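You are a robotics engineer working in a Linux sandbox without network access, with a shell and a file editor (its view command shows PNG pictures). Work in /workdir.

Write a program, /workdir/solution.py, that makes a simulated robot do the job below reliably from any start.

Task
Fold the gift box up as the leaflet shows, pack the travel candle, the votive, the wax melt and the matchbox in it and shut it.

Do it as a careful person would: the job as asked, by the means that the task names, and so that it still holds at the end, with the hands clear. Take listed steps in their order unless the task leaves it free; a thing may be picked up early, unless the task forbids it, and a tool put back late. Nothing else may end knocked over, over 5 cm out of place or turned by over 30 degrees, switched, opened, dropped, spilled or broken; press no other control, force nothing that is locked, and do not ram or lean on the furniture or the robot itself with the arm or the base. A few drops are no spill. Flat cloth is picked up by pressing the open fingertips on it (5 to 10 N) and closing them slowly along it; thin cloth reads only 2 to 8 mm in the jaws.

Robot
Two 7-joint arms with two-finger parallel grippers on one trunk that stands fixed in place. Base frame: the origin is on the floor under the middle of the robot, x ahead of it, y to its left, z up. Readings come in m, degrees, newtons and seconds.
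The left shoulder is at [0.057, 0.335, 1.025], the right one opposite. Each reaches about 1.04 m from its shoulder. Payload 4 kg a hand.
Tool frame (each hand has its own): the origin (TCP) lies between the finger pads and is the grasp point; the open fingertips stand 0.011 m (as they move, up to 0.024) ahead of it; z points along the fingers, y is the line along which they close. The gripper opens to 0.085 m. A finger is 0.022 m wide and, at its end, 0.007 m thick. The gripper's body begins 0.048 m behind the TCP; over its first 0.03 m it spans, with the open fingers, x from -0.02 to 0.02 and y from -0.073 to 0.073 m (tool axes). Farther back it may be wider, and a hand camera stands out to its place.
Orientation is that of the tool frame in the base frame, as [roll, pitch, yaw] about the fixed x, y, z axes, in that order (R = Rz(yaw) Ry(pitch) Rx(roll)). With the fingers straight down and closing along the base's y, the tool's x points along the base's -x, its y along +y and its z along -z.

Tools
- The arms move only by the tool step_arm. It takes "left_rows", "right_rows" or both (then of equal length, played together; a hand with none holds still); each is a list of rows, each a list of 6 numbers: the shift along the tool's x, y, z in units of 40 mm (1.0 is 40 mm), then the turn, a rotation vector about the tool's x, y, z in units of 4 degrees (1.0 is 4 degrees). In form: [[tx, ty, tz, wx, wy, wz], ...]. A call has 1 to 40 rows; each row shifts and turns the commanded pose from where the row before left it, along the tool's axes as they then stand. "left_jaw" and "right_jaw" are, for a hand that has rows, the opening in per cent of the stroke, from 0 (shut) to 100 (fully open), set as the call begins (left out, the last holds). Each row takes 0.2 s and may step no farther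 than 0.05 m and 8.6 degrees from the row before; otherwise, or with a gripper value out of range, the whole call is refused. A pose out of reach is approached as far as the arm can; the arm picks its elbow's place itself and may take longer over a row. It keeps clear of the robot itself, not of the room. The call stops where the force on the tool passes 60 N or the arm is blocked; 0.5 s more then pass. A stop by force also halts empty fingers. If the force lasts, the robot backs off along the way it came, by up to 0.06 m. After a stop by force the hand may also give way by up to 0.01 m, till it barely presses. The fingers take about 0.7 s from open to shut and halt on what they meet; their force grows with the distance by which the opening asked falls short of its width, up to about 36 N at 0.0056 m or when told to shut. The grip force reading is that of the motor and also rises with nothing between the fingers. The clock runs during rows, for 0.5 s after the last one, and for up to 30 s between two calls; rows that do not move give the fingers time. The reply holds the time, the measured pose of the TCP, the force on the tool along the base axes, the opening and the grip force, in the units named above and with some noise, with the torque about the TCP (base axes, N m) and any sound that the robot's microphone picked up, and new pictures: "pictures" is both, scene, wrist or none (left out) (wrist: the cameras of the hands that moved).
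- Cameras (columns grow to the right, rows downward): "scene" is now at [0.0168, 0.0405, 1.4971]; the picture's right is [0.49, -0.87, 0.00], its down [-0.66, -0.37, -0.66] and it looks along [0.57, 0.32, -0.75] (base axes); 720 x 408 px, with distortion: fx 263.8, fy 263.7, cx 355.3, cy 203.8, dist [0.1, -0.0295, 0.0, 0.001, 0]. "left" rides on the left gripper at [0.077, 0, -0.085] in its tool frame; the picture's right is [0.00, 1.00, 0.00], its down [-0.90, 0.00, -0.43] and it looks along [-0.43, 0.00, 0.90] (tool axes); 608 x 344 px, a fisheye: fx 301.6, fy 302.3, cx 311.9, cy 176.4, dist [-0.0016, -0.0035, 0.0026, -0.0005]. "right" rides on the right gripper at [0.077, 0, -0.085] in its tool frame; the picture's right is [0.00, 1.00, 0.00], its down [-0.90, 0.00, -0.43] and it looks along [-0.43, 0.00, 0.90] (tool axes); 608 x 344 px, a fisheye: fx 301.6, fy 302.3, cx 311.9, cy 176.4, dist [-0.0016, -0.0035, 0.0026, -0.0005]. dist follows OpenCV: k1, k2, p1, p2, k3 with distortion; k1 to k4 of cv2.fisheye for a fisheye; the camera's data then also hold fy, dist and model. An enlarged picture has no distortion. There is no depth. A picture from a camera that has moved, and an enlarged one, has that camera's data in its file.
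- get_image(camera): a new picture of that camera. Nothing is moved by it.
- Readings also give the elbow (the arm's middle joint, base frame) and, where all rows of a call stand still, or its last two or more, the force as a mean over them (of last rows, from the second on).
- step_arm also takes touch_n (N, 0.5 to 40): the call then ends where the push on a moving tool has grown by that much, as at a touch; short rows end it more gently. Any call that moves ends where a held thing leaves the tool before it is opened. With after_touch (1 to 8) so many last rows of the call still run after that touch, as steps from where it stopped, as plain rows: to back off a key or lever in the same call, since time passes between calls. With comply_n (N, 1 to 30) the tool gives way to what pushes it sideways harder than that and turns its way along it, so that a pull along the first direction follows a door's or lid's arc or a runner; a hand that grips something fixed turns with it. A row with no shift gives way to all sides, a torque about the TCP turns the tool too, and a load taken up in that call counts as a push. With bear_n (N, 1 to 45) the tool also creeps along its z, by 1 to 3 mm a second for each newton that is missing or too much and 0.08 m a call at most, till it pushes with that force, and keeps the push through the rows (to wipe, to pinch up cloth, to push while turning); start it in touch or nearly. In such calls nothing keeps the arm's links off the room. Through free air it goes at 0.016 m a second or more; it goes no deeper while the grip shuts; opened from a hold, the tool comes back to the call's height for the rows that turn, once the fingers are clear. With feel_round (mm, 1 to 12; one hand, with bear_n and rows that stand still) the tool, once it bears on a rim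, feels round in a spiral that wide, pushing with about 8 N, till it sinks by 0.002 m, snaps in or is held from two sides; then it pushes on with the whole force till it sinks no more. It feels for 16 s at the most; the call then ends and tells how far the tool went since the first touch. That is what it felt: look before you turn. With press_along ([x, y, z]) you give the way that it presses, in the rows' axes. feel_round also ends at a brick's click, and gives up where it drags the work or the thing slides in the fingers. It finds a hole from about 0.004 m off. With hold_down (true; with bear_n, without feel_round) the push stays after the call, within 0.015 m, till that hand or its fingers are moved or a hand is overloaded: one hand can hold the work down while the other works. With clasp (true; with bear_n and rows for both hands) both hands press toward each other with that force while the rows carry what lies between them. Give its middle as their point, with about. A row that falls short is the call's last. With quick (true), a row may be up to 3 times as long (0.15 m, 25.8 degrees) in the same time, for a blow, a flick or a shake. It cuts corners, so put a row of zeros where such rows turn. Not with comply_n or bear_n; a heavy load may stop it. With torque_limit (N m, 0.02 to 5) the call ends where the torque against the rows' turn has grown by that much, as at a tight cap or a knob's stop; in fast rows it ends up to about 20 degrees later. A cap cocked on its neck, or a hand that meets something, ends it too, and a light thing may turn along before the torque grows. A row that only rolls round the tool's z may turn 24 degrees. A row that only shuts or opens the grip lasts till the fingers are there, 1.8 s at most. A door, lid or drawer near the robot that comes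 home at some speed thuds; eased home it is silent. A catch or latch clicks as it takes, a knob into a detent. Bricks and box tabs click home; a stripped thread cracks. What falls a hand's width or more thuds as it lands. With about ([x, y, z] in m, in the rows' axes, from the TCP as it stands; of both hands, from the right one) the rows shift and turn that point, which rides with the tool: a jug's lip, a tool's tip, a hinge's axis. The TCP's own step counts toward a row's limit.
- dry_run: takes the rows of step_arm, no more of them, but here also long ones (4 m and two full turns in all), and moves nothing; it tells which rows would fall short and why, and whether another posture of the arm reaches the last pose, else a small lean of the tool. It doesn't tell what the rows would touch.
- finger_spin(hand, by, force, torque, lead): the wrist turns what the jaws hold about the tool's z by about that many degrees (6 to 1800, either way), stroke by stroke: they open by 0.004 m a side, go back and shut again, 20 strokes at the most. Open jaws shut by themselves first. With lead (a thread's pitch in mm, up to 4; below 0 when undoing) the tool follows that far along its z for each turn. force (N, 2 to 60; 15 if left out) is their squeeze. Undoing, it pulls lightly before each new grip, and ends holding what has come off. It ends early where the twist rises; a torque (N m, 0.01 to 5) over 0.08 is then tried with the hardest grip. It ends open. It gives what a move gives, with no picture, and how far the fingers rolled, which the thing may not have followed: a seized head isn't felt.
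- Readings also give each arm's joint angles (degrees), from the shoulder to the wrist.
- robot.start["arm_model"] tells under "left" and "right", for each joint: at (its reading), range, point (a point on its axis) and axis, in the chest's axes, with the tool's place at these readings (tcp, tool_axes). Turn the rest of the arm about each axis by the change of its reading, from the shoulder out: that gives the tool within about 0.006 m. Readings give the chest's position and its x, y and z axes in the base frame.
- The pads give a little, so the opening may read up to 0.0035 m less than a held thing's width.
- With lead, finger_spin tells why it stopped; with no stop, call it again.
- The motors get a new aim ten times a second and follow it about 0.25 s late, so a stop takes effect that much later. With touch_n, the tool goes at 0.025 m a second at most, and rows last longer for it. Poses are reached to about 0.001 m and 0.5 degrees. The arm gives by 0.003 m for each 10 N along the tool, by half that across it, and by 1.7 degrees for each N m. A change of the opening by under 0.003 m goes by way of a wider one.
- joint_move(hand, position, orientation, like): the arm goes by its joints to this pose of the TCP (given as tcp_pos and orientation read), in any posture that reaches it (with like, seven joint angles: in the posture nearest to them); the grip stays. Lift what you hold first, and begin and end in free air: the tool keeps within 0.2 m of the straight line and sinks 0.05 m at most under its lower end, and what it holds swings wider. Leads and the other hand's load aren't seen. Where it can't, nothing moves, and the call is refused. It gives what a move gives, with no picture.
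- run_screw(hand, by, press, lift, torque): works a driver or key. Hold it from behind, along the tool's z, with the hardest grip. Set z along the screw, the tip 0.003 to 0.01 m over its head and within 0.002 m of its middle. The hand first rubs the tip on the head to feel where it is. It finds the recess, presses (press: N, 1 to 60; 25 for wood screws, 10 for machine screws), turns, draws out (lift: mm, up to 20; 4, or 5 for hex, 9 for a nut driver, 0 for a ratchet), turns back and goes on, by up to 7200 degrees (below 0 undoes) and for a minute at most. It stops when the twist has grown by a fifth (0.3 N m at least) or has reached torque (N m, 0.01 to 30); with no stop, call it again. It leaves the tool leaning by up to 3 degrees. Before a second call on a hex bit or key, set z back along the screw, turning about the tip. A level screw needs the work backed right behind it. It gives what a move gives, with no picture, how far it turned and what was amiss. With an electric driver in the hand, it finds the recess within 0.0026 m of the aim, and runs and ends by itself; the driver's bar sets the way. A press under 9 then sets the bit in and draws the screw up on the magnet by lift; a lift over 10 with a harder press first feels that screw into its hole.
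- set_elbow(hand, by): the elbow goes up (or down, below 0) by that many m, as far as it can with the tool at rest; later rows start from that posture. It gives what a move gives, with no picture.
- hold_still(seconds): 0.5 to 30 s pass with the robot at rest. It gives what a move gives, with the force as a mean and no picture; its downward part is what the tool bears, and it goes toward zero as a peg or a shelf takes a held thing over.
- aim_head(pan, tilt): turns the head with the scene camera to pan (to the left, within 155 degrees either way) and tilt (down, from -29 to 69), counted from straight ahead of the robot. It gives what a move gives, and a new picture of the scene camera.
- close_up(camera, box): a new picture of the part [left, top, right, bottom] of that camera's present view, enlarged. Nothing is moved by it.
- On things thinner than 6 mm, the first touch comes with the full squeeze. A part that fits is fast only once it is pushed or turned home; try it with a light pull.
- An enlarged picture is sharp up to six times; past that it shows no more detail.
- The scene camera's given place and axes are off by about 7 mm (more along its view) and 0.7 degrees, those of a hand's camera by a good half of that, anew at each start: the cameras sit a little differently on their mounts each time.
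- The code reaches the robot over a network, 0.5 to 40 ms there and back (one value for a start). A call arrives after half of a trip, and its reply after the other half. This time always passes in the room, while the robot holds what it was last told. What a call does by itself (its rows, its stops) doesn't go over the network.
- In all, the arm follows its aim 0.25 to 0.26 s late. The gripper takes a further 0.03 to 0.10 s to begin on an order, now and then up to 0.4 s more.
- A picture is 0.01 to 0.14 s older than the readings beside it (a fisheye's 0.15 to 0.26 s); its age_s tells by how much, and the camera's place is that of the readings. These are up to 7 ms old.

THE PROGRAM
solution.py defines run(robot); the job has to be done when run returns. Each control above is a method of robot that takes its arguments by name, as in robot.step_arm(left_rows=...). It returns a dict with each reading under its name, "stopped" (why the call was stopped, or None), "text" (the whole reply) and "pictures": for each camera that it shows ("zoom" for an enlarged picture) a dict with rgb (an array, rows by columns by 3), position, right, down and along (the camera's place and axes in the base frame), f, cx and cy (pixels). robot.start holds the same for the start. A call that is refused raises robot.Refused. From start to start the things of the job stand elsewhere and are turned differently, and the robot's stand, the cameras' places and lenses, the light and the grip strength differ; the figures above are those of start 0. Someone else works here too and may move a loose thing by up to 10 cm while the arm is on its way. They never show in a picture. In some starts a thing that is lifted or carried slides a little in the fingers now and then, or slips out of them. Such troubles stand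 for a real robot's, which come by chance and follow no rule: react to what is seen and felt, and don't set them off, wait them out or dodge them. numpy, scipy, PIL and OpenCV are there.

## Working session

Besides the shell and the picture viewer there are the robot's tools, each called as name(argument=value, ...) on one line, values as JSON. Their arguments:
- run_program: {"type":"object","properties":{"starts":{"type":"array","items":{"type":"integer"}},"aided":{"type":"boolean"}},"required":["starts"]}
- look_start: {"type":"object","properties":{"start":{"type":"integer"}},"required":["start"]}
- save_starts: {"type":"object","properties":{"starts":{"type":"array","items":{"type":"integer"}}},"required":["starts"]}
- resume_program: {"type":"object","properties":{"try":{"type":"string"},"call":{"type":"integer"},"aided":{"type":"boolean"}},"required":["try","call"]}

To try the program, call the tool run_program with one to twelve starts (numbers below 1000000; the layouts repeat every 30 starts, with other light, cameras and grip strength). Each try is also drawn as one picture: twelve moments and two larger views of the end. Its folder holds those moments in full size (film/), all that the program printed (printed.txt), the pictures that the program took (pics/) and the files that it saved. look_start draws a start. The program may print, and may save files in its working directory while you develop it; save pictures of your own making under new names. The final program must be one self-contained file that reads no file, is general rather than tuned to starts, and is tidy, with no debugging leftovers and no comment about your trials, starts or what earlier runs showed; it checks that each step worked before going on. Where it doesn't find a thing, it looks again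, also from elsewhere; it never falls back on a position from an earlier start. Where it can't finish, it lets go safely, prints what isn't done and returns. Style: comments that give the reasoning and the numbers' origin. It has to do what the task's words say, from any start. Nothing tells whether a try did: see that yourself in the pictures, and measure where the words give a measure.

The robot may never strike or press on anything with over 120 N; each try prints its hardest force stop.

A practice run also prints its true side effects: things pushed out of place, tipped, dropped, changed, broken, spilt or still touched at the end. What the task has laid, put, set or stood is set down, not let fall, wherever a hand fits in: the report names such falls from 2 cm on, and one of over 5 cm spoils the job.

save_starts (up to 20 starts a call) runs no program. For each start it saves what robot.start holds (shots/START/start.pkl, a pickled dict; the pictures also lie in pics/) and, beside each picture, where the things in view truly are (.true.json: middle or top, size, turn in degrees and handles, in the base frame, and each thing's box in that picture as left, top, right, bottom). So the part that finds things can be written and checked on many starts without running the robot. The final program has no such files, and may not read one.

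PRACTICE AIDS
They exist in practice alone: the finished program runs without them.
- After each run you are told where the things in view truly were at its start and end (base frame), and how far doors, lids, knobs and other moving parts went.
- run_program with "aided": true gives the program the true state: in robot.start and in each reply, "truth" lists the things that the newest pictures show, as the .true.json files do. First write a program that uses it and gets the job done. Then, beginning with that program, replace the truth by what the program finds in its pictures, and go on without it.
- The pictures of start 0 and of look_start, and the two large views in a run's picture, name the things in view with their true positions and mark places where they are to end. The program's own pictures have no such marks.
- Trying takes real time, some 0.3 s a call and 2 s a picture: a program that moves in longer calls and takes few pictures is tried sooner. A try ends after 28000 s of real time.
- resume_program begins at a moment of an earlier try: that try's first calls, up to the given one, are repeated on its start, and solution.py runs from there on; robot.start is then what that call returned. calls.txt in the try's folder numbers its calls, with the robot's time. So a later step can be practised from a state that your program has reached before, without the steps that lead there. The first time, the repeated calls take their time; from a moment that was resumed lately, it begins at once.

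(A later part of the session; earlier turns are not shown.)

resume_program(try="055_start60", call=164, aided=true)

```text
start 60: the program ran to its end; ended at 302 s after 13 calls; force stops 0; side effects: gift is still touched; picture: runs/057_start60/film.png
truly, at the start (base frame, m): gift box middle [0.604, 0.075, 0.741], turned -58.0 degrees; travel candle middle [0.481, 0.241, 0.753], turned 29.0 degrees; gift box inside top [0.606, 0.075, 0.743], turned -58.0 degrees; votive middle [0.729, -0.093, 0.754], turned 173.0 degrees; wax melt middle [0.65, 0.29, 0.749], turned 33.0 degrees; matchbox middle [0.821, 0.021, 0.748], turned 115.0 degrees; gift box right front ear middle [0.582, -0.044, 0.741], turned to 0.0 degrees (shut 90.0, open 0.0); gift box inner wall middle [0.5, 0.009, 0.741], turned to 0.0 degrees (shut 90.0, open 0.0); gift box wall top middle [0.517, 0.02, 0.741], turned to 0.0 degrees (shut 90.0, open 0.0); gift box front wall middle [0.535, 0.031, 0.741], turned to -0.0 degrees (shut 90.0, open 0.0); gift box left back ear middle [0.626, 0.193, 0.741], turned to 0.0 degrees (shut 90.0, open 0.0); gift box right side middle [0.651, -0.001, 0.741], turned to 0.0 degrees (shut 90.0, open 0.0); gift box left side middle [0.557, 0.15, 0.741], turned to 0.0 degrees (shut 90.0, open 0.0); leaflet middle [0.802, 0.427, 0.873], turned -47.0 degrees; gift box left lid wing middle [0.698, 0.227, 0.741], turned to 0.0 degrees (shut 90.0, open 0.0); gift box left front ear middle [0.488, 0.106, 0.741], turned to 0.0 degrees (shut 90.0, open 0.0)
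truly, at the end (base frame, m): gift box middle [0.502, 0.175, 0.741], turned -150.0 degrees; travel candle middle [0.561, 0.365, 0.753], turned 29.0 degrees; gift box inside top [0.503, 0.174, 0.743], turned -150.0 degrees; votive middle [0.729, -0.093, 0.754], turned 173.0 degrees; wax melt middle [0.65, 0.29, 0.749], turned 33.0 degrees; matchbox middle [0.821, 0.021, 0.748], turned 115.0 degrees; gift box right back ear middle [0.486, 0.096, 0.761], turned to 91.0 degrees (shut 90.0, open 0.0); gift box back wall middle [0.543, 0.104, 0.741], turned to 0.2 degrees (shut 90.0, open 0.0); gift box right side middle [0.438, 0.138, 0.759], turned to 82.5 degrees (shut 90.0, open 0.0); gift box left side middle [0.566, 0.212, 0.759], turned to 85.0 degrees (shut 90.0, open 0.0); gift box inner wall middle [0.441, 0.282, 0.742], turned to -0.0 degrees (shut 90.0, open 0.0); gift box wall top middle [0.451, 0.264, 0.742], turned to -0.0 degrees (shut 90.0, open 0.0); gift box right front ear middle [0.427, 0.201, 0.761], turned to 92.8 degrees (shut 90.0, open 0.0); gift box front wall middle [0.462, 0.246, 0.742], turned to 0.1 degrees (shut 90.0, open 0.0); gift box left front ear middle [0.517, 0.253, 0.761], turned to 91.2 degrees (shut 90.0, open 0.0); gift box lid middle [0.581, 0.038, 0.742], turned to -0.0 degrees (shut 90.0, open 0.0)
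truly, parts that move: gift box right front ear turns from 90 (shut) to 0 (open) degrees: 0 at the start, 0 to 92.8 on the way, 92.8 at the end; gift box inner wall turns from 90 (shut) to 0 (open) degrees: 0 at the start, 0 to 0 on the way, -0 at the end; gift box wall top turns from 90 (shut) to 0 (open) degrees: 0 at the start, 0 to 0 on the way, -0 at the end; gift box front wall turns from 90 (shut) to 0 (open) degrees: -0 at the start, -0 to 0.1 on the way, 0.1 at the end; gift box left back ear turns from 90 (shut) to 0 (open) degrees: 0 at the start, 0 to 93.6 on the way, 93.5 at the end; gift box right side turns from 90 (shut) to 0 (open) degrees: 0 at the start, 0 to 82.5 on the way, 82.5 at the end; gift box left side turns from 90 (shut) to 0 (open) degrees: 0 at the start, 0 to 85 on the way, 85 at the end; gift box left lid wing turns from 90 (shut) to 0 (open) degrees: 0 at the start, 0 to 0 on the way, 0 at the end
```

```bash
cd /workdir; ./L 60 0 v | cut -d' ' -f3- | cut -c1-190
```

```text
/workdir/runs/057_start60
elbow right
elbow left
elbow right
look3 preview 0.90 at [503 175 210] err [1.1 -0.3] 0.0 LS=84 LFE=92 LBE=92 RS=81 RFE=87/93 RBE=97/91
look1 1.00 at [501 179 210] err [1 3.7] -0.3 LS=84 LFE=92 LBE=92 RS=81 RFE=87/93 RBE=97/91
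FAILED TypeError("'method' object is not subscriptable" local:71 < <lambda>:2104 < EXPERIMENT:2159 < run:2125
```

```bash
cd /workdir && wc -l src/* dev.py && cat dev.py && cat x2.py && cat x3.py
```

```text
   147 src/10_geometry.py
    96 src/20_arms.py
   106 src/30_card.py
   317 src/40_vision.py
   296 src/50_motion.py
   416 src/60_folds.py
   164 src/70_sight.py
   374 src/80_handling.py
   118 src/90_job.py
   114 dev.py
  2148 total


import builtins, pickle, time, traceback, zlib, base64, os
np.set_printoptions(suppress=True, precision=1, linewidth=200)
def log(*a):
    with open('log.txt','a') as f: builtins.print(f'[{ROBOT.n} {ROBOT.time:.0f}s]' if ROBOT else '',*a,file=f)
ROBOT=None
TRUE_NAME={'front wall':'front','wall top':'top','inner wall':'inner','back wall':'back','lid flap':'flap','left lid wing':'left wing','right lid wing':'right wing'}
TRUTH={}
def note(r):
    tr=r.get('truth') or []
    if isinstance(tr,dict): tr=tr.get('things',tr)
    fresh={t['name']:t for t in tr}; TRUTH.update(fresh); return fresh
def true_values(T):
    v={TRUE_NAME.get(n[9:],n[9:]):t['now'] for n,t in T.items() if 'now' in t and n.startswith('gift box')}
    b=T.get('gift box')
    if b: v.update(x=b['centre'][0]*1000,y=b['centre'][1]*1000,z=740.,yaw=b['yaw'],base=-b['tilt'])
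    return v
def abbr(n): return n if ' ' not in n else ''.join(w[0] for w in n.split()).upper()
def short(v): return ' '.join(f"{abbr(n)}={a:.0f}" for n,a in v.items())
def versus(card):
    t=true_values(TRUTH); out=[]
    if 'x' in t: out.append(f"at {card.frame()[[0,1,3]].round()} err {local(card.frame(),(t['x'],t['y'],740))[:2]} {wrap(t['yaw']-card['yaw']):.1f}")
    else: out.append(f"at {card.frame()}")
    out+=[f"{abbr(n)}={card[n]:.0f}"+(f"/{t[n]:.0f}" if n in t and abs(t[n]-card[n])>2.5 else '') for n in PANELS if abs(card[n])>2 or abs(t.get(n,0))>2]
    return ' '.join(out)
VIEWS=[]
def spy(robot):
    class R:
        def __getattr__(s,n):
            f=getattr(robot,n)
            if not callable(f) or n=='Refused': return f
            def call(**k):
                r=f(**k); s.n+=1; s.fresh=note(r) or s.fresh; s.time=r.get('time',s.time)
                for l in r['text'].split('\n'):
                    if l.startswith('heard') or 'out of reach' in l and n!='set_elbow': log('   ',l[:150])
                if n=='set_elbow': log('    elbow',k['hand'])
                if r.get('stopped') and 'changed' not in r['stopped']: log('    STOP',r['stopped'][:150])
                return r
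            return call
    r=R(); r.n=0; r.fresh=note(robot.start); r.time=robot.start['time']; return r
_view=Scene.view
def view(self,camera,picture=None):
    v=_view(self,camera,picture); P=dict(v.picture); P['rgb']=cv2.imencode('.png',np.asarray(P['rgb']))[1]
    VIEWS.append(dict(n=self.robot.n,cam=camera,pic=P,mount=v.mount,error=v.error.copy(),bulk=np.vstack([self.arms.spheres(h) for h in HANDS]),truth=dict(TRUTH),fresh=list(self.robot.fresh),card=self.card and dict(self.card.values)))
    return v
Scene.view=view
def hook(cls,name,after):
    f=getattr(cls,name)
    def g(self,*a,**k):
        t=time.process_time(); r=f(self,*a,**k); after(self,r,time.process_time()-t,*a,**k); return r
    setattr(cls,name,g)
def things_text(sc):
    return ' '.join(f"{abbr(n)}{(vec(*TRUTH[n]['centre'])*1000-t.foot)[:2] if n in TRUTH else t.foot[:2]}" for n,t in sc.things.items())
hook(Scene,'look',lambda s,r,t,cams,changed=None:log(f"  look{len(cams)}{' preview' if len(cams)==3 and not changed and r>.7 else ''} {r:.2f}",versus(s.card)))
hook(Scene,'survey',lambda s,r,t:log(f"  survey {t:.1f}s",versus(s.card),things_text(s)))
hook(Scene,'calibrate',lambda s,r,t,h:log(f"  calib {r} {t:.1f}s",versus(s.card)))
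hook(Stager,'working_place',lambda s,r,t,f:log(f"  stageplan {t:.1f}s goal",r,[round(s.margin(r,x)) for x in f]))
hook(Handler,'pick',lambda s,r,t,name,hand,*a:log(f"  pick {name} {hand}",r and (r[0].foot,name in TRUTH and (vec(*TRUTH[name]['centre'])*1000-r[0].foot)[:2],r[1][3:]),round(s.arms.width(hand),1)))
hook(Handler,'set_down',lambda s,r,t,hand,thing,grasp,foot,turned:log(f"  set_down {thing.name} {foot} high {r}"))
hook(Handler,'find_again',lambda s,r,t,name,hand:log(f"  find_again {name}",things_text(s.scene)))
hook(Job,'take_hold',lambda s,r,t,fold,c:log(f"  hold {t:.1f}s worker {r.hand} cam {r.camera} margin {LAST[0]:.0f} holder",local(r.frame,s.arms.tip(other(r.hand))),s.arms.stance(other(r.hand))[3:],s.arms.force(other(r.hand))))
LAST=[0]
hook(Fold,'plan',lambda s,r,t,*a:LAST.__setitem__(0,r[0]))
def state(job):
    sc=job.scene; w=sc.wide; g=dict(sc.ground.__dict__); g.pop('view'); grid=g.pop('grid')
    return zlib.compress(pickle.dumps(dict(errors=sc.errors,card=sc.card.values,folds=[f.task for f in job.folds],calibrated=sc.calibrated,opening=job.arms.opening,ground=g,reading={k:v for k,v in job.arms.reading.items() if k not in ("pictures","truth")},
        things={n:(t.foot,t.heading) for n,t in sc.things.items()},packed={n:(t.foot,t.heading) for n,t in sc.packed.items()},
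        wide={**w.picture,'rgb':cv2.imencode('.jpg',np.asarray(w.picture['rgb']))[1]})))
def restore(job,blob):
    d=pickle.loads(zlib.decompress(blob)); sc=job.scene
    sc.errors=d['errors']; sc.card=Card(d['card']); sc.errors={k:v[:6] for k,v in sc.errors.items()}; sc.calibrated=d.get('calibrated',[]); by={f.task:f for f in job.folds}; job.folds=[by[t] for t in d.get('folds',by)]; job.arms.opening=d['opening']; job.arms.resync(*HANDS)
    sc.things={n:Thing(n,*v) for n,v in d['things'].items()}; sc.packed={n:Thing(n,*v) for n,v in d['packed'].items()}
    sc.wide=View({**d['wide'],'rgb':cv2.imdecode(d['wide']['rgb'],1)},'scene',np.eye(3),sc.errors['scene'],np.zeros((0,4)))
    g=sc.ground=TableMap.__new__(TableMap); g.__dict__.update(d['ground']); g.view=sc.wide; g.grid=plane_grid(vec(500,-100,g.level),900,5.)
    job.stager=Stager(sc,job.handler)
RESUME=None; UNTIL=99; EXPERIMENT=None
def run(robot):
    global ROBOT
    robot=ROBOT=spy(robot); job=Job(robot); first=0; steps=job.steps()
    if RESUME: first,robot.n,blob=RESUME; restore(job,base64.b64decode(blob))
    try:
        if EXPERIMENT: EXPERIMENT(job)
        else:
          for k,step in list(enumerate(steps))[first:UNTIL]:
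            log('STEP',k,step.__name__,job.left_to_do()[0]); step()
            open(f'ck_{k+1:02d}_{robot.n}.bin','wb').write(state(job))
          log('ALL DONE')
    except Exception as e:
        log('FAILED',repr(e)[:150],' < '.join(f'{f.name}:{f.lineno}' for f in traceback.extract_tb(e.__traceback__)[::-1] if f.name!='g'))
        if job.scene.ground and job.scene.ground.points is not None: open(f'ck_99_{robot.n}.bin','wb').write(state(job))
    pickle.dump(VIEWS,open('views.pkl','wb'))
    if not EXPERIMENT: job.withdraw()
def tracer(job,names,cams=('zoom',)):
    """log the true state after every move"""
    sc,arms=job.scene,job.arms
    def trace(tag=''):
        seen={}
        for c in cams:
            sc.close_up(placed(sc.card.frame(),(0,30,30)),170) if c=='zoom' else sc.view(c)
            seen.update(ROBOT.fresh)
        t=true_values(TRUTH); f=true_values(seen); F=vec(t['x'],t['y'],740,t['yaw']); R=turn_about(UP,F[3])
        log(tag,' '.join(f"{h[0].upper()}{local(F,arms.tip(h))}F{(arms.force(h)@R).round()}" for h in HANDS if arms.tip(h)[2]<900),f"w{arms.width('left'):.0f},{arms.width('right'):.0f}",
            ' '.join(f"{abbr(n)}={t[n]:.0f}"+'?'*(n not in f) for n in names if n in t),'box',local(sc.card.frame(),F[:3])[:2],round(wrap(F[3]-sc.card['yaw']),1))
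    return trace
def traced(job,cls,names,cams=('zoom',),meth='work'):
    trace=tracer(job,names,cams); w=getattr(cls,meth); m=Arms.move
    def work(self,*a,**k):
        def move(s,*a,**k):
            r=m(s,*a,**k); fr=[f for f in traceback.extract_stack() if f.name not in('move','go','shift','g','bear','touch','grip','lift')][-1]; trace(f'{fr.name}:{fr.lineno}'); return r
        Arms.move=move
        try: return w(self,*a,**k)
        finally: Arms.move=m
    setattr(cls,meth,work)
def EXPERIMENT(job):
    traced(job,Front,['base','front','top','inner','left side','right side','left front ear','right front ear'],('zoom',))
    fold=job.folds[0]; w=job.take_hold(fold,0); fold.work(w)
_init=Job.__init__
def __init__(job,robot):
    _init(job,robot)
    for c in (Back,LayBack): traced(job,c,['base','back','lid','flap','left wing','right wing','left back ear','right back ear'])
    traced(job,Shut,['base','back','lid','flap','left wing','right wing','left back ear','right back ear','left side'])
Job.__init__=__init__
```

```bash
cd /workdir && cat src/60_*
```

```text
# ---------------------------------------------------------------------------------------------
# The folds as ways of the fingertips
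# ---------------------------------------------------------------------------------------------
# A crease springs back by about half of its deepest bend, so a panel that is to stand upright is
# first laid right over. Shut fingers are 22 mm wide on their flat sides, and 14 mm thick at the
# bevelled end. The flat side lifts a cut edge by friction; the bevel would press it down.

HALF_WIDTH, HALF_THICK = 11.0, 7.0
HOVER = 70.0  # the fingertips' height between steps, well over the 38 mm walls


def profile(points, camera, x=0.0, tilt=0.0):
    """Stances from (y, z) points in one upright plane; the hand leans toward +y."""
    return stances([(x, y, z) for y, z in points], camera, tilt, 90)


def pressing_stances(spots, tilts, leans=range(0, 360, 20), cameras=range(0, 360, 30)):
    """Stances in which the lowest corner or edge of the shut fingertips is on one of the spots."""
    poses = np.array([stance(*choice) for choice in itertools.product(spots, cameras, tilts, leans)])
    axes = tool_pose(poses, 0)[1]
    poses[:, :3] += (axes[:, :, :2] * (np.tanh(6 * axes[:, 2:, :2]) * (HALF_WIDTH, HALF_THICK))).sum(2)
    return poses


def clear_of_card(poses, states):
    """Those stances whose hand stays off the card's raised panels in all of these states."""
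    points = np.vstack([Card(dict(state, x=0, y=0, z=0, yaw=0)).points() for state in states])
    tcp, axes = tool_pose(poses, 0)
    model = hand_spheres(0)
    centres = tcp[:, None] + model[:, :3] @ axes.transpose(0, 2, 1)
    gaps = cKDTree(points[points[:, 2] > 8]).query(centres)[0] - model[:, 3]
    return poses[(gaps.min(1) > 4) & ((centres[:, :, 2] - model[:, 3])[:, FINGER_SPHERES:].min(1) > 20)]


SIDES_UP = {f"{side} side": 90 for side in SIDE_NAME.values()}
EARS_IN = {name: 90 for name in PANELS if name.endswith("ear")}
TRAY = {**SIDES_UP, **EARS_IN, "front": 90, "top": 87, "inner": 92}
LID_READY = {**TRAY, "flap": 88, "left wing": 88, "right wing": 88}
LID_PANELS = ("back", "lid", "flap", "left wing", "right wing")


class Worker:
    """The hand that folds. Its ways are given in the fold's frame, which gives way together with the holding hand."""

    def __init__(self, scene, hand, frame, camera):
        self.scene, self.arms, self.hand, self.camera = scene, scene.arms, hand, camera
        self.holder = other(hand)
        self.origin, self.anchor = frame, self.arms.tip(self.holder)

    def frame(self):
        if self.anchor is None:
            return self.origin
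        return self.origin + np.r_[(self.arms.tip(self.holder) - self.anchor)[:2], 0, 0]

    def go(self, way, opening=None, **options):
        return self.arms.go(self.hand, stances_placed(self.frame(), way), opening, **options)

    def release(self):
        """Take the holding hand off the card."""
        if self.anchor is not None:
            self.origin, self.anchor = self.frame(), None
        self.arms.lift(self.holder, self.origin[2] + HOVER - self.arms.tip(self.holder)[2])

    def relax(self):
        self.arms.resync(self.hand)

    def lift_edge(self, hinge, length, push, top, camera):
        """Press against a flat panel's cut edge and take it along its arc, up to that angle.

        hinge is a frame whose y points out along the panel. The finger slides in on the table, as
        the edge is only 3 mm high. Where it stops tells the edge's place better than a picture does.
        """
        arms, hand = self.arms, self.hand
        inward = toward(self.frame()[3] + hinge[3] - 90)
        self.go(stances(placed(hinge, [(0, length + HALF_WIDTH + 5, z) for z in (50, 6)]), camera), wait=1)
        arms.touch(hand, -UP * 12)
        arms.bear(hand, -UP, 2, inward * 5, step=1, wait=1)
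        arms.bear(hand, inward, push, wait=6)
        error = length + HALF_WIDTH + 0.5 - local(hinge, local(self.frame(), arms.tip(hand)))[1]
        if abs(error) > 12:
            raise Blocked("the fingers missed the card's edge")
        self.origin = self.origin + np.r_[inward * error, 0]
        start = arms.stance(hand)
        arms.go(hand, [moved(start, inward * (length * (1 - np.cos(a)) + 1) + UP * length * np.sin(a))
                       for a in np.radians(np.arange(5, top + 1, 5))])


class Fold:
    """A step for two hands, in the box's frame.

    ways are the worker's whole ways, by the azimuth of its camera. holds are the stances from which
    the other hand can hold the card down. presses are that hand's second stances, if it needs any.
    result holds the angles that the step should leave, mishaps those that failures may leave, and
    least those that count as done.
    """

    opening = 0.0
    force = 28.0  # the holder's push; with the table's friction it outweighs the worker's 18 N
    presses = None
    mishaps = [{}]

    def frame(self, card):
        return card.frame()

    def low_points(self, height=10):
        """Where the working hand comes down below that height."""
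        tcp, axes = tool_pose(sampled(next(iter(self.ways.values()))), 0)
        model = hand_spheres(0)
        centres = tcp[:, None] + model[:, :3] @ axes.transpose(0, 2, 1)
        return centres[centres[..., 2] - model[:, 3] < height]

    def done(self, card):
        return all(card[name] >= angle for name, angle in self.least.items())

    def plan(self, planner, frame, caution=0.0):
        """The margin, the worker, its camera's azimuth and the holder's stance that suit best.

        caution asks for more room between the arms.
        """
        best = (HOPELESS, None, None, None)
        sweeps = [(*planner.sweep(hand, stances_placed(frame, way), self.opening), hand, camera)
                  for hand in HANDS for camera, way in self.ways.items()]
        for margin, busy, hand, camera in sorted(sweeps, key=lambda sweep: -sweep[0]):
            if margin > best[0]:
                busy = busy + (0, 0, 0, caution)
                beside, hold = planner.best_stance(other(hand), stances_placed(frame, self.holds), busy)
                margin = min(margin, beside + caution / 2)
            if margin > best[0] and self.presses is not None:
                margin = min(margin, planner.best_stance(other(hand), stances_placed(frame, self.presses), busy[-1])[0])
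            if margin > best[0]:
                best = (margin, hand, camera, hold)
        return best


class Crease(Fold):
    """Lift a panel by its edge, get under it and lay it right over."""

    def __init__(self, name, length, push, press, spots, state):
        self.name, self.length, self.push, self.press = name, length, push, press
        self.task = f"fold up the {name}"
        self.result, self.least = {name: 86}, {name: 60}
        _, hinge, axis, outline = PANELS[name]
        middle = hinge + axis * ((outline.mean(0) - hinge) @ axis)
        self.hinge = vec(*middle[:2], 0, azimuth(np.cross(UP, axis)) - 90)
        # Places of the finger's inner corner. Let go, the lifted panel stays some 25 degrees up. The
        # corner then runs round the hinge on the panel's outer face, 6.5 mm from its edge.
        radius = length - 6.5
        self.back_off = [(length + 4, 18), (length + 0.7 * push + 4, 6)]
        self.under = [(length + 2, 3), (length - 4, 5), (0.55 * length, 0.42 * length), (0.2 * length, 0.58 * length)]
        self.over = [self.on_face(angle, radius) for angle in (100, 115, 130, 145, 160, 170)]
        self.over.append(self.on_face(163, length + 3.5))  # the flat tip on the free edge has the longest lever
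        self.away = [self.on_face(angle, radius + more) for angle, more in ((150, 4), (120, 12), (100, 22))]
        self.hover = (length + 5, HOVER)
        points = [self.hover, (length + 20, 0), self.over[2], self.over[-1]]
        self.ways = {self.hinge[3] + side: self.stances(points, self.hinge[3] + side) for side in (90, -90)}
        states = [{**state, name: angle} for angle in (90, 130, 170)]
        self.holds = clear_of_card(pressing_stances(spots, (20, 28, 36)), states)

    def frame(self, card):
        return card.lid_frame() if self.name in LID_PANELS else card.frame()

    @staticmethod
    def on_face(angle, radius):
        return (radius * toward(angle) + THICK / 2 * toward(angle - 90))[:2] + (0, THICK / 2)

    def stances(self, corners, camera):
        """From places of the finger's inner corner, as distances out from the hinge and up."""
        return stances(placed(self.hinge, [(0, out + HALF_WIDTH, z) for out, z in corners]), camera)

    def work(self, worker):
        camera = worker.camera
        if worker.scene.card[self.name] < 20:
            worker.lift_edge(self.hinge, self.length, self.push, 50, camera)
            worker.go(self.stances(self.back_off, camera), step=10)
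            worker.relax()
        else:
            worker.go(self.stances(self.back_off, camera), step=20)
        worker.go(self.stances(self.under + self.over, camera), step=6)
        worker.arms.press(worker.hand, self.press, wait=4)
        worker.go(self.stances(self.away + [self.hover], camera), step=14)


def side_crease(sx):
    """The ears meet the flat card when their wall is laid over. That stops it early and bends them outward."""
    name = SIDE_NAME[sx]
    fold = Crease(f"{name} side", SIDE_EDGE - SIDE_HINGE, 14, 40, [(-30 * sx, y, THICK) for y in (-25, 0, 25)], SIDES_UP)
    fold.result = {f"{name} side": 81, f"{name} front ear": -25, f"{name} back ear": -25}
    return fold


def wing_crease(sx):
    return Crease(f"{SIDE_NAME[sx]} wing", WING_EDGE - WING_HINGE, 18, 20, [(-25 * sx, y, THICK) for y in (140, 170)], LID_READY)


def flap_crease():
    return Crease("flap", FLAP_EDGE - FLAP_HINGE, 18, 20, [(x, 140, THICK) for x in (-25, 0, 25)], TRAY)


class Ears(Fold):
    """Sweep the two ears of a standing side wall round, and pinch them flat against its inside.

    Only the full bend leaves an ear square. One that overhangs the back wall's crease jams that wall.
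    """

    opening = 44.0

    def __init__(self, sx):
        self.sx = sx
        self.task = f"turn in the {SIDE_NAME[sx]} ears"
        self.names = {sy: f"{SIDE_NAME[sx]} {end} ear" for sy, end in ((-1, "front"), (1, "back"))}
        self.result, self.least = dict.fromkeys(self.names.values(), 88), dict.fromkeys(self.names.values(), 72)
        outline = [(115, 0, HOVER), (115, 58, 8), (74, 97, 7), (52, 84, 9), (74, 0, 9)]
        points = [(sx * x, sy * y, z) for sy in (-1, 1) for x, y, z in outline]
        self.ways = {camera: stances(points, camera) for camera in (-90, 90)}
        holds = pressing_stances([(-32 * sx, 0, THICK)], (20, 28, 36))
        self.holds = clear_of_card(holds, [{**SIDES_UP, **EARS_IN}])

    def work(self, worker):
        def go(points, opening=None, **options):
            worker.go(stances(np.multiply(points, (self.sx, sy, 1)), worker.camera), opening, **options)

        # An arc round the ear's hinge, high enough to clear the flat card. It ends in line with the wall.
        angles, radii = vec(-68, -48, -30, -14, 0), vec(39, 36, 33, 31, 29)
        arc = vec(74, EAR_HINGE, 7) + radii[:, None] * toward(90 + angles)
        for sy, name in self.names.items():
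            if worker.scene.card[name] < self.least[name]:
                go([(115, 56, 52), (115, 58, 8)], 0, step=25)
                go(arc, step=14)
                # The open fingers pass to either side of the wall, and the inner one takes the ear along.
                go([(74, 89, 9)], self.opening, wait=2)
                go([(74, 40, 9)], step=8)
                go([(69.5, 38, 9)], 4, step=2, wait=2)
                go([(74, 40, 9)], self.opening, step=2)
                go([(74, 80, 9), (74, 80, 52)], step=14)
        go([(90, 40, HOVER)], 0)


class Front(Fold):
    """Raise the front wall, roll the inner wall over it, pinch the two together and press the tabs home."""

    task = "fold the front wall over and lock it"
    result, least = {"front": 89, "top": 87, "inner": 92, **dict.fromkeys([*SIDES_UP, "left front ear", "right front ear"], 89)}, {"front": 75}
    mishaps = [{"front": 52, "top": 35, "inner": 68}, {"front": 52, "top": 56, "inner": 36}, {"front": 45, "top": 36, "inner": 8}, {}]
    opening = 8.0
    # Places of the finger's inner corner. The inner wall is lifted first and then pushed on, which
    # raises the front wall too and ends with the inner wall hanging into the box.
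    back_off = [(-133, 32), (-148, 20), (-148, 5)]
    roll = [(-132, 5), (-125, 15), (-114, 31), (-100, 44), (-88, 51), (-73, 56), (-58, 57), (-45, 54),
            (-40, 48), (-38, 42), (-38, 37)]
    # A wall that has sprung back is already curled, and lower.
    roll_again = [(-125, 25), (-110, 8), (-100, 20), (-88, 28), (-74, 36), (-60, 45), (-45, 45), (-38, 41), (-38, 37)]

    def __init__(self):
        points = [(-155, HOVER), (-160, 5), (-100, 50), (-49, 37)]
        # The hand rolls with its flat side and then turns a quarter, to close across the wall.
        self.ways = {(camera, camera + quarter): np.vstack([profile(points, camera), self.spun([(-47, 37), (-60, 12)], camera + quarter)])
                     for camera in (-90, 90) for quarter in (90, -90)}
        spots = [(x, y, THICK) for x, y in ((-18, 36), (0, 38), (18, 36))]
        self.holds = clear_of_card(pressing_stances(spots, (20, 28, 36)), [TRAY])
        # The presser lays its 22 mm edge across the wall's ridge; a corner would slide off it.
        self.presses = np.vstack([pressing_stances([(54 * sx, -57, WALL_HEIGHT)], (30, 36, 42), [lean], (lean - 90, lean + 90))
                                  for sx in (-1, 1) for lean in 90 - 90 * sx + vec(-30, -15, 0, 15, 30)])

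    @staticmethod
    def spun(points, camera):
        """Stances for the pinch. They lie off the middle, toward the camera, to leave room for the presser."""
        return profile(points, camera, 28 * toward(camera)[0])

    def work(self, worker):
        camera, spun = worker.camera
        card = worker.scene.card
        bend = card["front"] + card["top"] + card["inner"]
        if bend < 20:
            worker.lift_edge(vec(0, -102, 0, 180), 36.5, 10, 70, camera)
            worker.go(profile(np.subtract(self.back_off, (HALF_WIDTH, 0)), camera), step=12)
            worker.relax()
        elif bend < 120:
            worker.go(profile(np.subtract(self.back_off[1:], (HALF_WIDTH, 0)), camera), step=20)
        worker.go(profile(np.subtract(self.roll if bend < 120 else self.roll_again, (HALF_WIDTH, 0)), camera), step=8)
        worker.go(self.spun([(-47, 37)], spun))
        # The inner finger goes down past the inner wall's edge. Pinched higher up, the tabs jam on the floor.
        worker.go(self.spun([(-53, 37)], spun), 30, step=4)
        worker.go(self.spun([(-53, 26)], spun), step=4)
        worker.go(self.spun([(-52, 15)], spun), step=4)
        worker.go(self.spun([(-52, 6)], spun), step=4, wait=1)
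        worker.go(self.spun([(-60.7, 7)], spun), self.opening, step=3, wait=5)
        if worker.arms.width(worker.hand) < 13:
            self.press_home(worker)
        worker.arms.grip(worker.hand, 30, wait=2)
        worker.go(self.spun([(-60.7, HOVER)], spun), step=20)

    def press_home(self, worker):
        """The other hand presses on the wall's top until the tabs click into their slots."""
        arms, presser = worker.arms, worker.holder
        worker.release()
        planner = worker.scene.planner(worker.scene.card.changed(self.result))
        pose = worker.scene.planner().best_stance(presser, stances_placed(worker.frame(), self.presses), arms.spheres(worker.hand))[1]
        planner.travel({presser: moved(pose, UP * 22)}, stay=[worker.hand])
        arms.touch(presser, -UP * 26)
        for force in (18, 32, 44):
            arms.press(presser, force, wait=6)
        arms.lift(presser, 40)


LID_TILT = 32.0  # a hand that leans back this far gets its fingertip behind the lid, and its body stays clear
LID_MISHAPS = [{"back": back, "lid": lid} for back in range(0, 91, 15) for lid in range(0, 100, 8)]


def leaning_at(y, z, tilt=LID_TILT):
    """A stance that leans back from the box with its camera away from it, by the place of the fingertips' front edge."""
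    tip = vec(y, z) + HALF_WIDTH * toward(-tilt)[:2]
    return stance((0, tip[0], max(tip[1], 1.5 + HALF_WIDTH * np.sin(np.radians(tilt)))), 90, tilt, 90)


def behind_lid(back, lid, distance, tilt=LID_TILT):
    """The leaning stance whose front edge is on the lid's outer face, that far from its hinge."""
    return leaning_at(*lid_point(back, lid, distance) + THICK / 2 * toward(back + lid - 90)[:2], tilt)


def behind_wall(*angles):
    """Leaning stances on the back wall's outer face, 7 mm from its top."""
    return [behind_lid(angle, 0, -7) for angle in angles]


class Back(Fold):
    """Stand the lid up, carry the back wall up by friction on the lid's foot, and then push the wall itself.

    The lid's crease is the weaker by a third, so a push far up the lid bends only that.
    """

    result, least, mishaps = {"back": 47, "lid": 44}, {"back": 30, "lid": 0}, LID_MISHAPS
    carry = [behind_lid(*place) for place in ((2, 80, 10), (15, 82, 11), (30, 78, 12), (45, 72, 12), (56, 68, 12))]
    wall = [leaning_at(125, 25), leaning_at(112, 0)] + behind_wall(22, 40, 55, 70, 84)
    away = behind_wall(70, 50) + [leaning_at(125, 30), leaning_at(190, 110)]

    def __init__(self, task, length, state):
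        self.task, self.length = task, length
        self.end = LID_HINGE + length
        # The fingertip stays near the lid's end until the lid is steeper than the hand.
        self.rise = [leaning_at(self.end + 14, z) for z in (50, 0)] + [leaning_at(self.end - 22, 0)]
        self.rise += [behind_lid(4, lid, length - short) for lid, short in ((15, 28), (30, 28), (45, 25), (60, 22), (75, 25))]
        # On the way down the lid is kept upright, or its end catches under the hand's body.
        self.rise += [behind_lid(3, 89, 80), behind_lid(2, 90, 22), behind_lid(2, 84, 12), moved(self.carry[0], EY * 2)]
        self.ways = {90: np.array([leaning_at(self.end + 14, HOVER), *self.rise[1::2], self.wall[-1], self.away[-1]])}
        # At the very end the lid may lean on the holding hand; its crease gives at about 1 N.
        states = [{**state, "back": back, "lid": lid} for back, lid in ((2, 85), (30, 80), (50, 68), (70, 42))]
        spots = [(x, y, THICK) for x in (-25, 0, 25) for y in (-20, -6, 8)]
        self.holds = clear_of_card(pressing_stances(spots, (20, 28, 36)), states)

    def work(self, worker):
        arms, hand, card = worker.arms, worker.hand, worker.scene.card
        inward = toward(worker.frame()[3] - 90)
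        if lid_point(card["back"], card["lid"], self.length)[1] < 22:
            worker.lift_edge(vec(0, 85, 0, 0), self.end - 85, 6, 45, 90)
            worker.go(profile([(self.end - 25, 100), (self.end + 5, 65), (self.end + 25, 45)], 90), step=15)
            worker.relax()
        worker.go(self.rise, step=14)
        arms.bear(hand, inward, 8, wait=5)
        felt = local(worker.frame(), arms.stance(hand)[:3]) - self.carry[0][:3]
        for pose in self.carry[1:] + self.carry[2:3]:
            worker.go([moved(pose, felt)], step=4)
        worker.go(self.wall[:1], step=8)
        worker.relax()
        for pose in self.wall[1:]:
            worker.go([pose], step=6)
        arms.bear(hand, inward, 12, wait=4)
        worker.go(self.away, step=14)


class LayBack(Fold):
    """Lay the lid back on the table, where its flap and wings can be creased."""

    task = "lay the lid back"
    result, least, mishaps = {"back": 7, "lid": 4}, {"back": 0, "lid": 0}, LID_MISHAPS
    arc = [(50, 200), (50, 148)] + [(BACK_HINGE, 4) + (radius * toward(angle))[:2] - (HALF_WIDTH, 0) for angle, radius in
                                    ((75, 142), (60, 142), (45, 142), (30, 142), (15, 140), (3, 138))]

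    def __init__(self):
        self.ways = {camera: profile(self.arc[::2] + [(190, 3), (120, 3)], camera) for camera in (-90, 0, 180)}
        spots = [(x, y, THICK) for x in (-25, 0, 25) for y in (-12, 8)]
        self.holds = clear_of_card(pressing_stances(spots, (20, 28, 36)), [{**TRAY, **Back.result}])

    def done(self, card):
        return card["back"] + card["lid"] < 30

    def work(self, worker):
        worker.go(profile(self.arc + [(180, 30), (120, 34)], worker.camera), step=15)
        worker.go(profile([(120, 5)], worker.camera), step=6)
        worker.arms.press(worker.hand, 15, wait=3)
        worker.go(profile([(130, HOVER + 10)], worker.camera), step=20)


class Shut(Fold):
    """Push the back wall up and the lid over, while the other hand stands on the front wall as a shoehorn for the flap."""

    task = "shut the lid"
    result, least, mishaps = {"back": 89, "lid": 90}, {"back": 75, "lid": 78}, LID_MISHAPS
    force = 20.0
    # Once the lid is as steep as the fingertips' end, they lie flat on it and turn with it.
    over = [behind_lid(86, 46, 4), behind_lid(86, 52, 14), behind_lid(86, 58, 22)]
    over += [behind_lid(back, lid, 24, 180 - back - lid) for back, lid in ((86, 64), (86, 70), (86, 76), (86, 81), (87, 85))]

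    def __init__(self):
        self.ways = {90: np.array([leaning_at(190, HOVER), Back.wall[1], Back.wall[-1], *self.over[1::2]])}
        self.holds = np.array([stance((x, -64, WALL_HEIGHT), -90, tilt, lean)
                               for x in (-25, 0, 25) for tilt, lean in ((18, -90), (22, -120), (22, -60))])

    def work(self, worker):
        arms = worker.arms
        worker.go(Back.wall, step=10)
        for pose in self.over:
            worker.go([pose], step=3)
        worker.release()
        worker.go([behind_lid(90, 89, 25, 1)], step=2)
        arms.press(worker.hand, 20, wait=6)
        arms.lift(worker.hand, 60)
```

```bash
cd /workdir && sed -i "s/local(r.frame,s.arms.tip/local(r.frame(),s.arms.tip/" dev.py && ./B exp=x2.py from=055_start60:6
```

```text
055_start60 call 164
```

resume_program(try="055_start60", call=164, aided=true)

```text
start 60: the program ran to its end; ended at 335 s after 43 calls; force stops 0; side effects: gift is still touched; picture: runs/058_start60/film.png
truly, at the start (base frame, m): gift box middle [0.604, 0.075, 0.741], turned -58.0 degrees; travel candle middle [0.481, 0.241, 0.753], turned 29.0 degrees; gift box inside top [0.606, 0.075, 0.743], turned -58.0 degrees; votive middle [0.729, -0.093, 0.754], turned 173.0 degrees; wax melt middle [0.65, 0.29, 0.749], turned 33.0 degrees; matchbox middle [0.821, 0.021, 0.748], turned 115.0 degrees; gift box right front ear middle [0.582, -0.044, 0.741], turned to 0.0 degrees (shut 90.0, open 0.0); gift box inner wall middle [0.5, 0.009, 0.741], turned to 0.0 degrees (shut 90.0, open 0.0); gift box wall top middle [0.517, 0.02, 0.741], turned to 0.0 degrees (shut 90.0, open 0.0); gift box front wall middle [0.535, 0.031, 0.741], turned to -0.0 degrees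 (shut 90.0, open 0.0); gift box left back ear middle [0.626, 0.193, 0.741], turned to 0.0 degrees (shut 90.0, open 0.0); gift box right side middle [0.651, -0.001, 0.741], turned to 0.0 degrees (shut 90.0, open 0.0); gift box left side middle [0.557, 0.15, 0.741], turned to 0.0 degrees (shut 90.0, open 0.0); leaflet middle [0.802, 0.427, 0.873], turned -47.0 degrees; gift box left lid wing middle [0.698, 0.227, 0.741], turned to 0.0 degrees (shut 90.0, open 0.0); gift box left front ear middle [0.488, 0.106, 0.741], turned to 0.0 degrees (shut 90.0, open 0.0)
truly, at the end (base frame, m): gift box middle [0.503, 0.174, 0.741], turned -150.0 degrees; travel candle middle [0.561, 0.365, 0.753], turned 29.0 degrees; gift box inside top [0.504, 0.172, 0.743], turned -150.0 degrees; votive middle [0.729, -0.093, 0.754], turned 173.0 degrees; wax melt middle [0.65, 0.29, 0.749], turned 33.0 degrees; matchbox middle [0.821, 0.021, 0.748], turned 115.0 degrees; gift box right back ear middle [0.487, 0.095, 0.761], turned to 90.9 degrees (shut 90.0, open 0.0); gift box back wall middle [0.544, 0.103, 0.741], turned to 0.3 degrees (shut 90.0, open 0.0); gift box inner wall middle [0.469, 0.234, 0.786], turned to 37.5 degrees (shut 90.0, open 0.0); gift box left back ear middle [0.579, 0.148, 0.76], turned to 93.5 degrees (shut 90.0, open 0.0); gift box right side middle [0.44, 0.137, 0.759], turned to 84.3 degrees (shut 90.0, open 0.0); gift box wall top middle [0.461, 0.247, 0.773], turned to 52.8 degrees (shut 90.0, open 0.0); gift box left front ear middle [0.518, 0.253, 0.761], turned to 88.0 degrees (shut 90.0, open 0.0); gift box front wall middle [0.466, 0.239, 0.755], turned to 52.2 degrees (shut 90.0, open 0.0); gift box left side middle [0.567, 0.21, 0.759], turned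 to 85.0 degrees (shut 90.0, open 0.0); gift box right front ear middle [0.428, 0.201, 0.761], turned to 87.8 degrees (shut 90.0, open 0.0)
truly, parts that move: gift box right front ear turns from 90 (shut) to 0 (open) degrees: 0 at the start, 0 to 100.2 on the way, 87.8 at the end; gift box inner wall turns from 90 (shut) to 0 (open) degrees: 0 at the start, 0 to 70.5 on the way, 37.5 at the end; gift box wall top turns from 90 (shut) to 0 (open) degrees: 0 at the start, 0 to 98.5 on the way, 52.8 at the end; gift box front wall turns from 90 (shut) to 0 (open) degrees: -0 at the start, -0 to 91.2 on the way, 52.2 at the end; gift box left back ear turns from 90 (shut) to 0 (open) degrees: 0 at the start, 0 to 93.6 on the way, 93.5 at the end; gift box right side turns from 90 (shut) to 0 (open) degrees: 0 at the start, 0 to 90.8 on the way, 84.3 at the end; gift box left side turns from 90 (shut) to 0 (open) degrees: 0 at the start, 0 to 90.8 on the way, 85 at the end; gift box left lid wing turns from 90 (shut) to 0 (open) degrees: 0 at the start, 0 to 0 on the way, 0 at the end
```

```bash
cd /workdir && ./L 60 0 v | cut -d' ' -f3- | cut -c1-190
```

```text
/workdir/runs/058_start60
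elbow right
elbow left
elbow right
look3 preview 0.90 at [503 175 210] err [1.1 -0.4] -0.0 LS=84 LFE=92 LBE=92 RS=80 RFE=87/93 RBE=97/91
look1 1.00 at [501 179 210] err [0.9 3.6] -0.3 LS=84 LFE=92 LBE=92 RS=80 RFE=87/93 RBE=97/91
hold 0.8s worker left cam (-90, -180 margin 14 holder [8.5 28.9 5.2] [0.2 -28.1 -149.9] [-0.4 0 19.4]
lift_edge:1039 L[-0.4 -155.1 6]F[0 -0 -0] R[7.4 29.2 5.1]F[1 0 27] w0,0 base=0 front=0 top=-0 inner=-0 LS=85 RS=82 LFE=91 RFE=93 box [1.1 -0.4] -0.0
lift_edge:1040 L[0.1 -154 -0.1]F[1 1 -0] R[7.4 29.2 5.1]F[1 1 28] w0,0 base=0 front=0 top=-0 inner=-0 LS=85 RS=82 LFE=91 RFE=93 box [1.1 -0.4] -0.0
lift_edge:1041 L[-0.4 -149.8 -0.4]F[0 -3 2] R[7.4 29.2 5.1]F[1 0 28] w0,0 base=0 front=0 top=-0 inner=-0 LS=85 RS=82 LFE=91 RFE=93 box [1.1 -0.4] -0.0
lift_edge:1042 L[-0.4 -149.7 -0.4]F[1 -9 4] R[7.3 29.4 5.1]F[1 0 28] w0,0 base=0 front=0 top=-0 inner=-0 LS=85 RS=82 LFE=91 RFE=93 box [1.1 -0.4] -0.0
lift_edge:1048 L[-0.9 -124 31.9]F[-1 -4 3] R[7.3 29.1 5.4]F[2 3 28] w0,0 base=0 front=5 top=52 inner=17 LS=85 RS=82 LFE=91 RFE=93 box [1.2 1.8] -0.0
work:1239 L[-1.1 -154 3.5]F[-0 -1 0] R[7.3 29.1 5.4]F[1 3 29] w0,0 base=0 front=1 top=23 inner=6 LS=85 RS=82 LFE=91 RFE=93 box [1.2 1.8] -0.0
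work:1243 L[-1.5 -47.1 39.6]F[1 -1 6] R[7.2 29.2 5.4]F[1 1 28] w0,0 base=0 front=91 top=72 inner=16 LS=86 RS=85 LFE=96 RFE=100 box [1.2 1.8] -0.0
work:1244 L[-27.1 -46.2 39.8]F[2 -0 4] R[8 28.5 5.4]F[0 2 28] w0,0 base=0 front=91 top=75 inner=12 LS=86 RS=85 LFE=97 RFE=100 box [0.4 2.3] -0.0
work:1246 L[-28.4 -52.7 39.1]F[-0 1 3] R[8 28.5 5.4]F[1 2 28] w30,0 base=0 front=90 top=77 inner=13 LS=86 RS=86 LFE=97 RFE=99 box [0.4 2.3] -0.0
work:1247 L[-28.5 -51.4 30.8]F[-0 0 7] R[8 28.5 5.4]F[1 2 28] w30,0 base=0 front=91 top=79 inner=29 LS=87 RS=87 LFE=98 RFE=99 box [0.4 2.3] -0.0
work:1248 L[-28.3 -51.1 19.3]F[-0 -0 6] R[8 28.5 5.4]F[1 3 29] w31,0 base=0 front=91 top=98 inner=32 LS=91 RS=91 LFE=95 RFE=95 box [0.4 2.3] -0.0
work:1249 L[-28.7 -51 10.2]F[-0 -0 5] R[8 28.4 5.4]F[0 2 28] w30,0 base=0 front=91 top=98 inner=40 LS=91 RS=91 LFE=94 RFE=94 box [0.4 2.3] -0.0
work:1250 L[-29.1 -55.6 9.7]F[0 4 3] R[7.7 29.7 5.4]F[1 1 28] w19,0 base=0 front=88 top=89 inner=70 LS=89 RS=89 LFE=89 RFE=89 box [0.7 1] -0.0
work:1253 L[-28.5 -55.9 11.3]F[0 1 2] R[7.7 29.7 5.4]F[1 2 28] w31,0 base=0 front=87 top=84 inner=64 LS=88 RS=88 LFE=89 RFE=89 box [0.7 1] -0.0
work:1254 L[-29.8 -59.7 69.7]F[1 0 0] R[7.6 29.6 5.4]F[0 3 28] w30,0 base=0 front=52 top=53 inner=38 LS=85 RS=84 LFE=88 RFE=88 box [0.7 1] -0.0
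```

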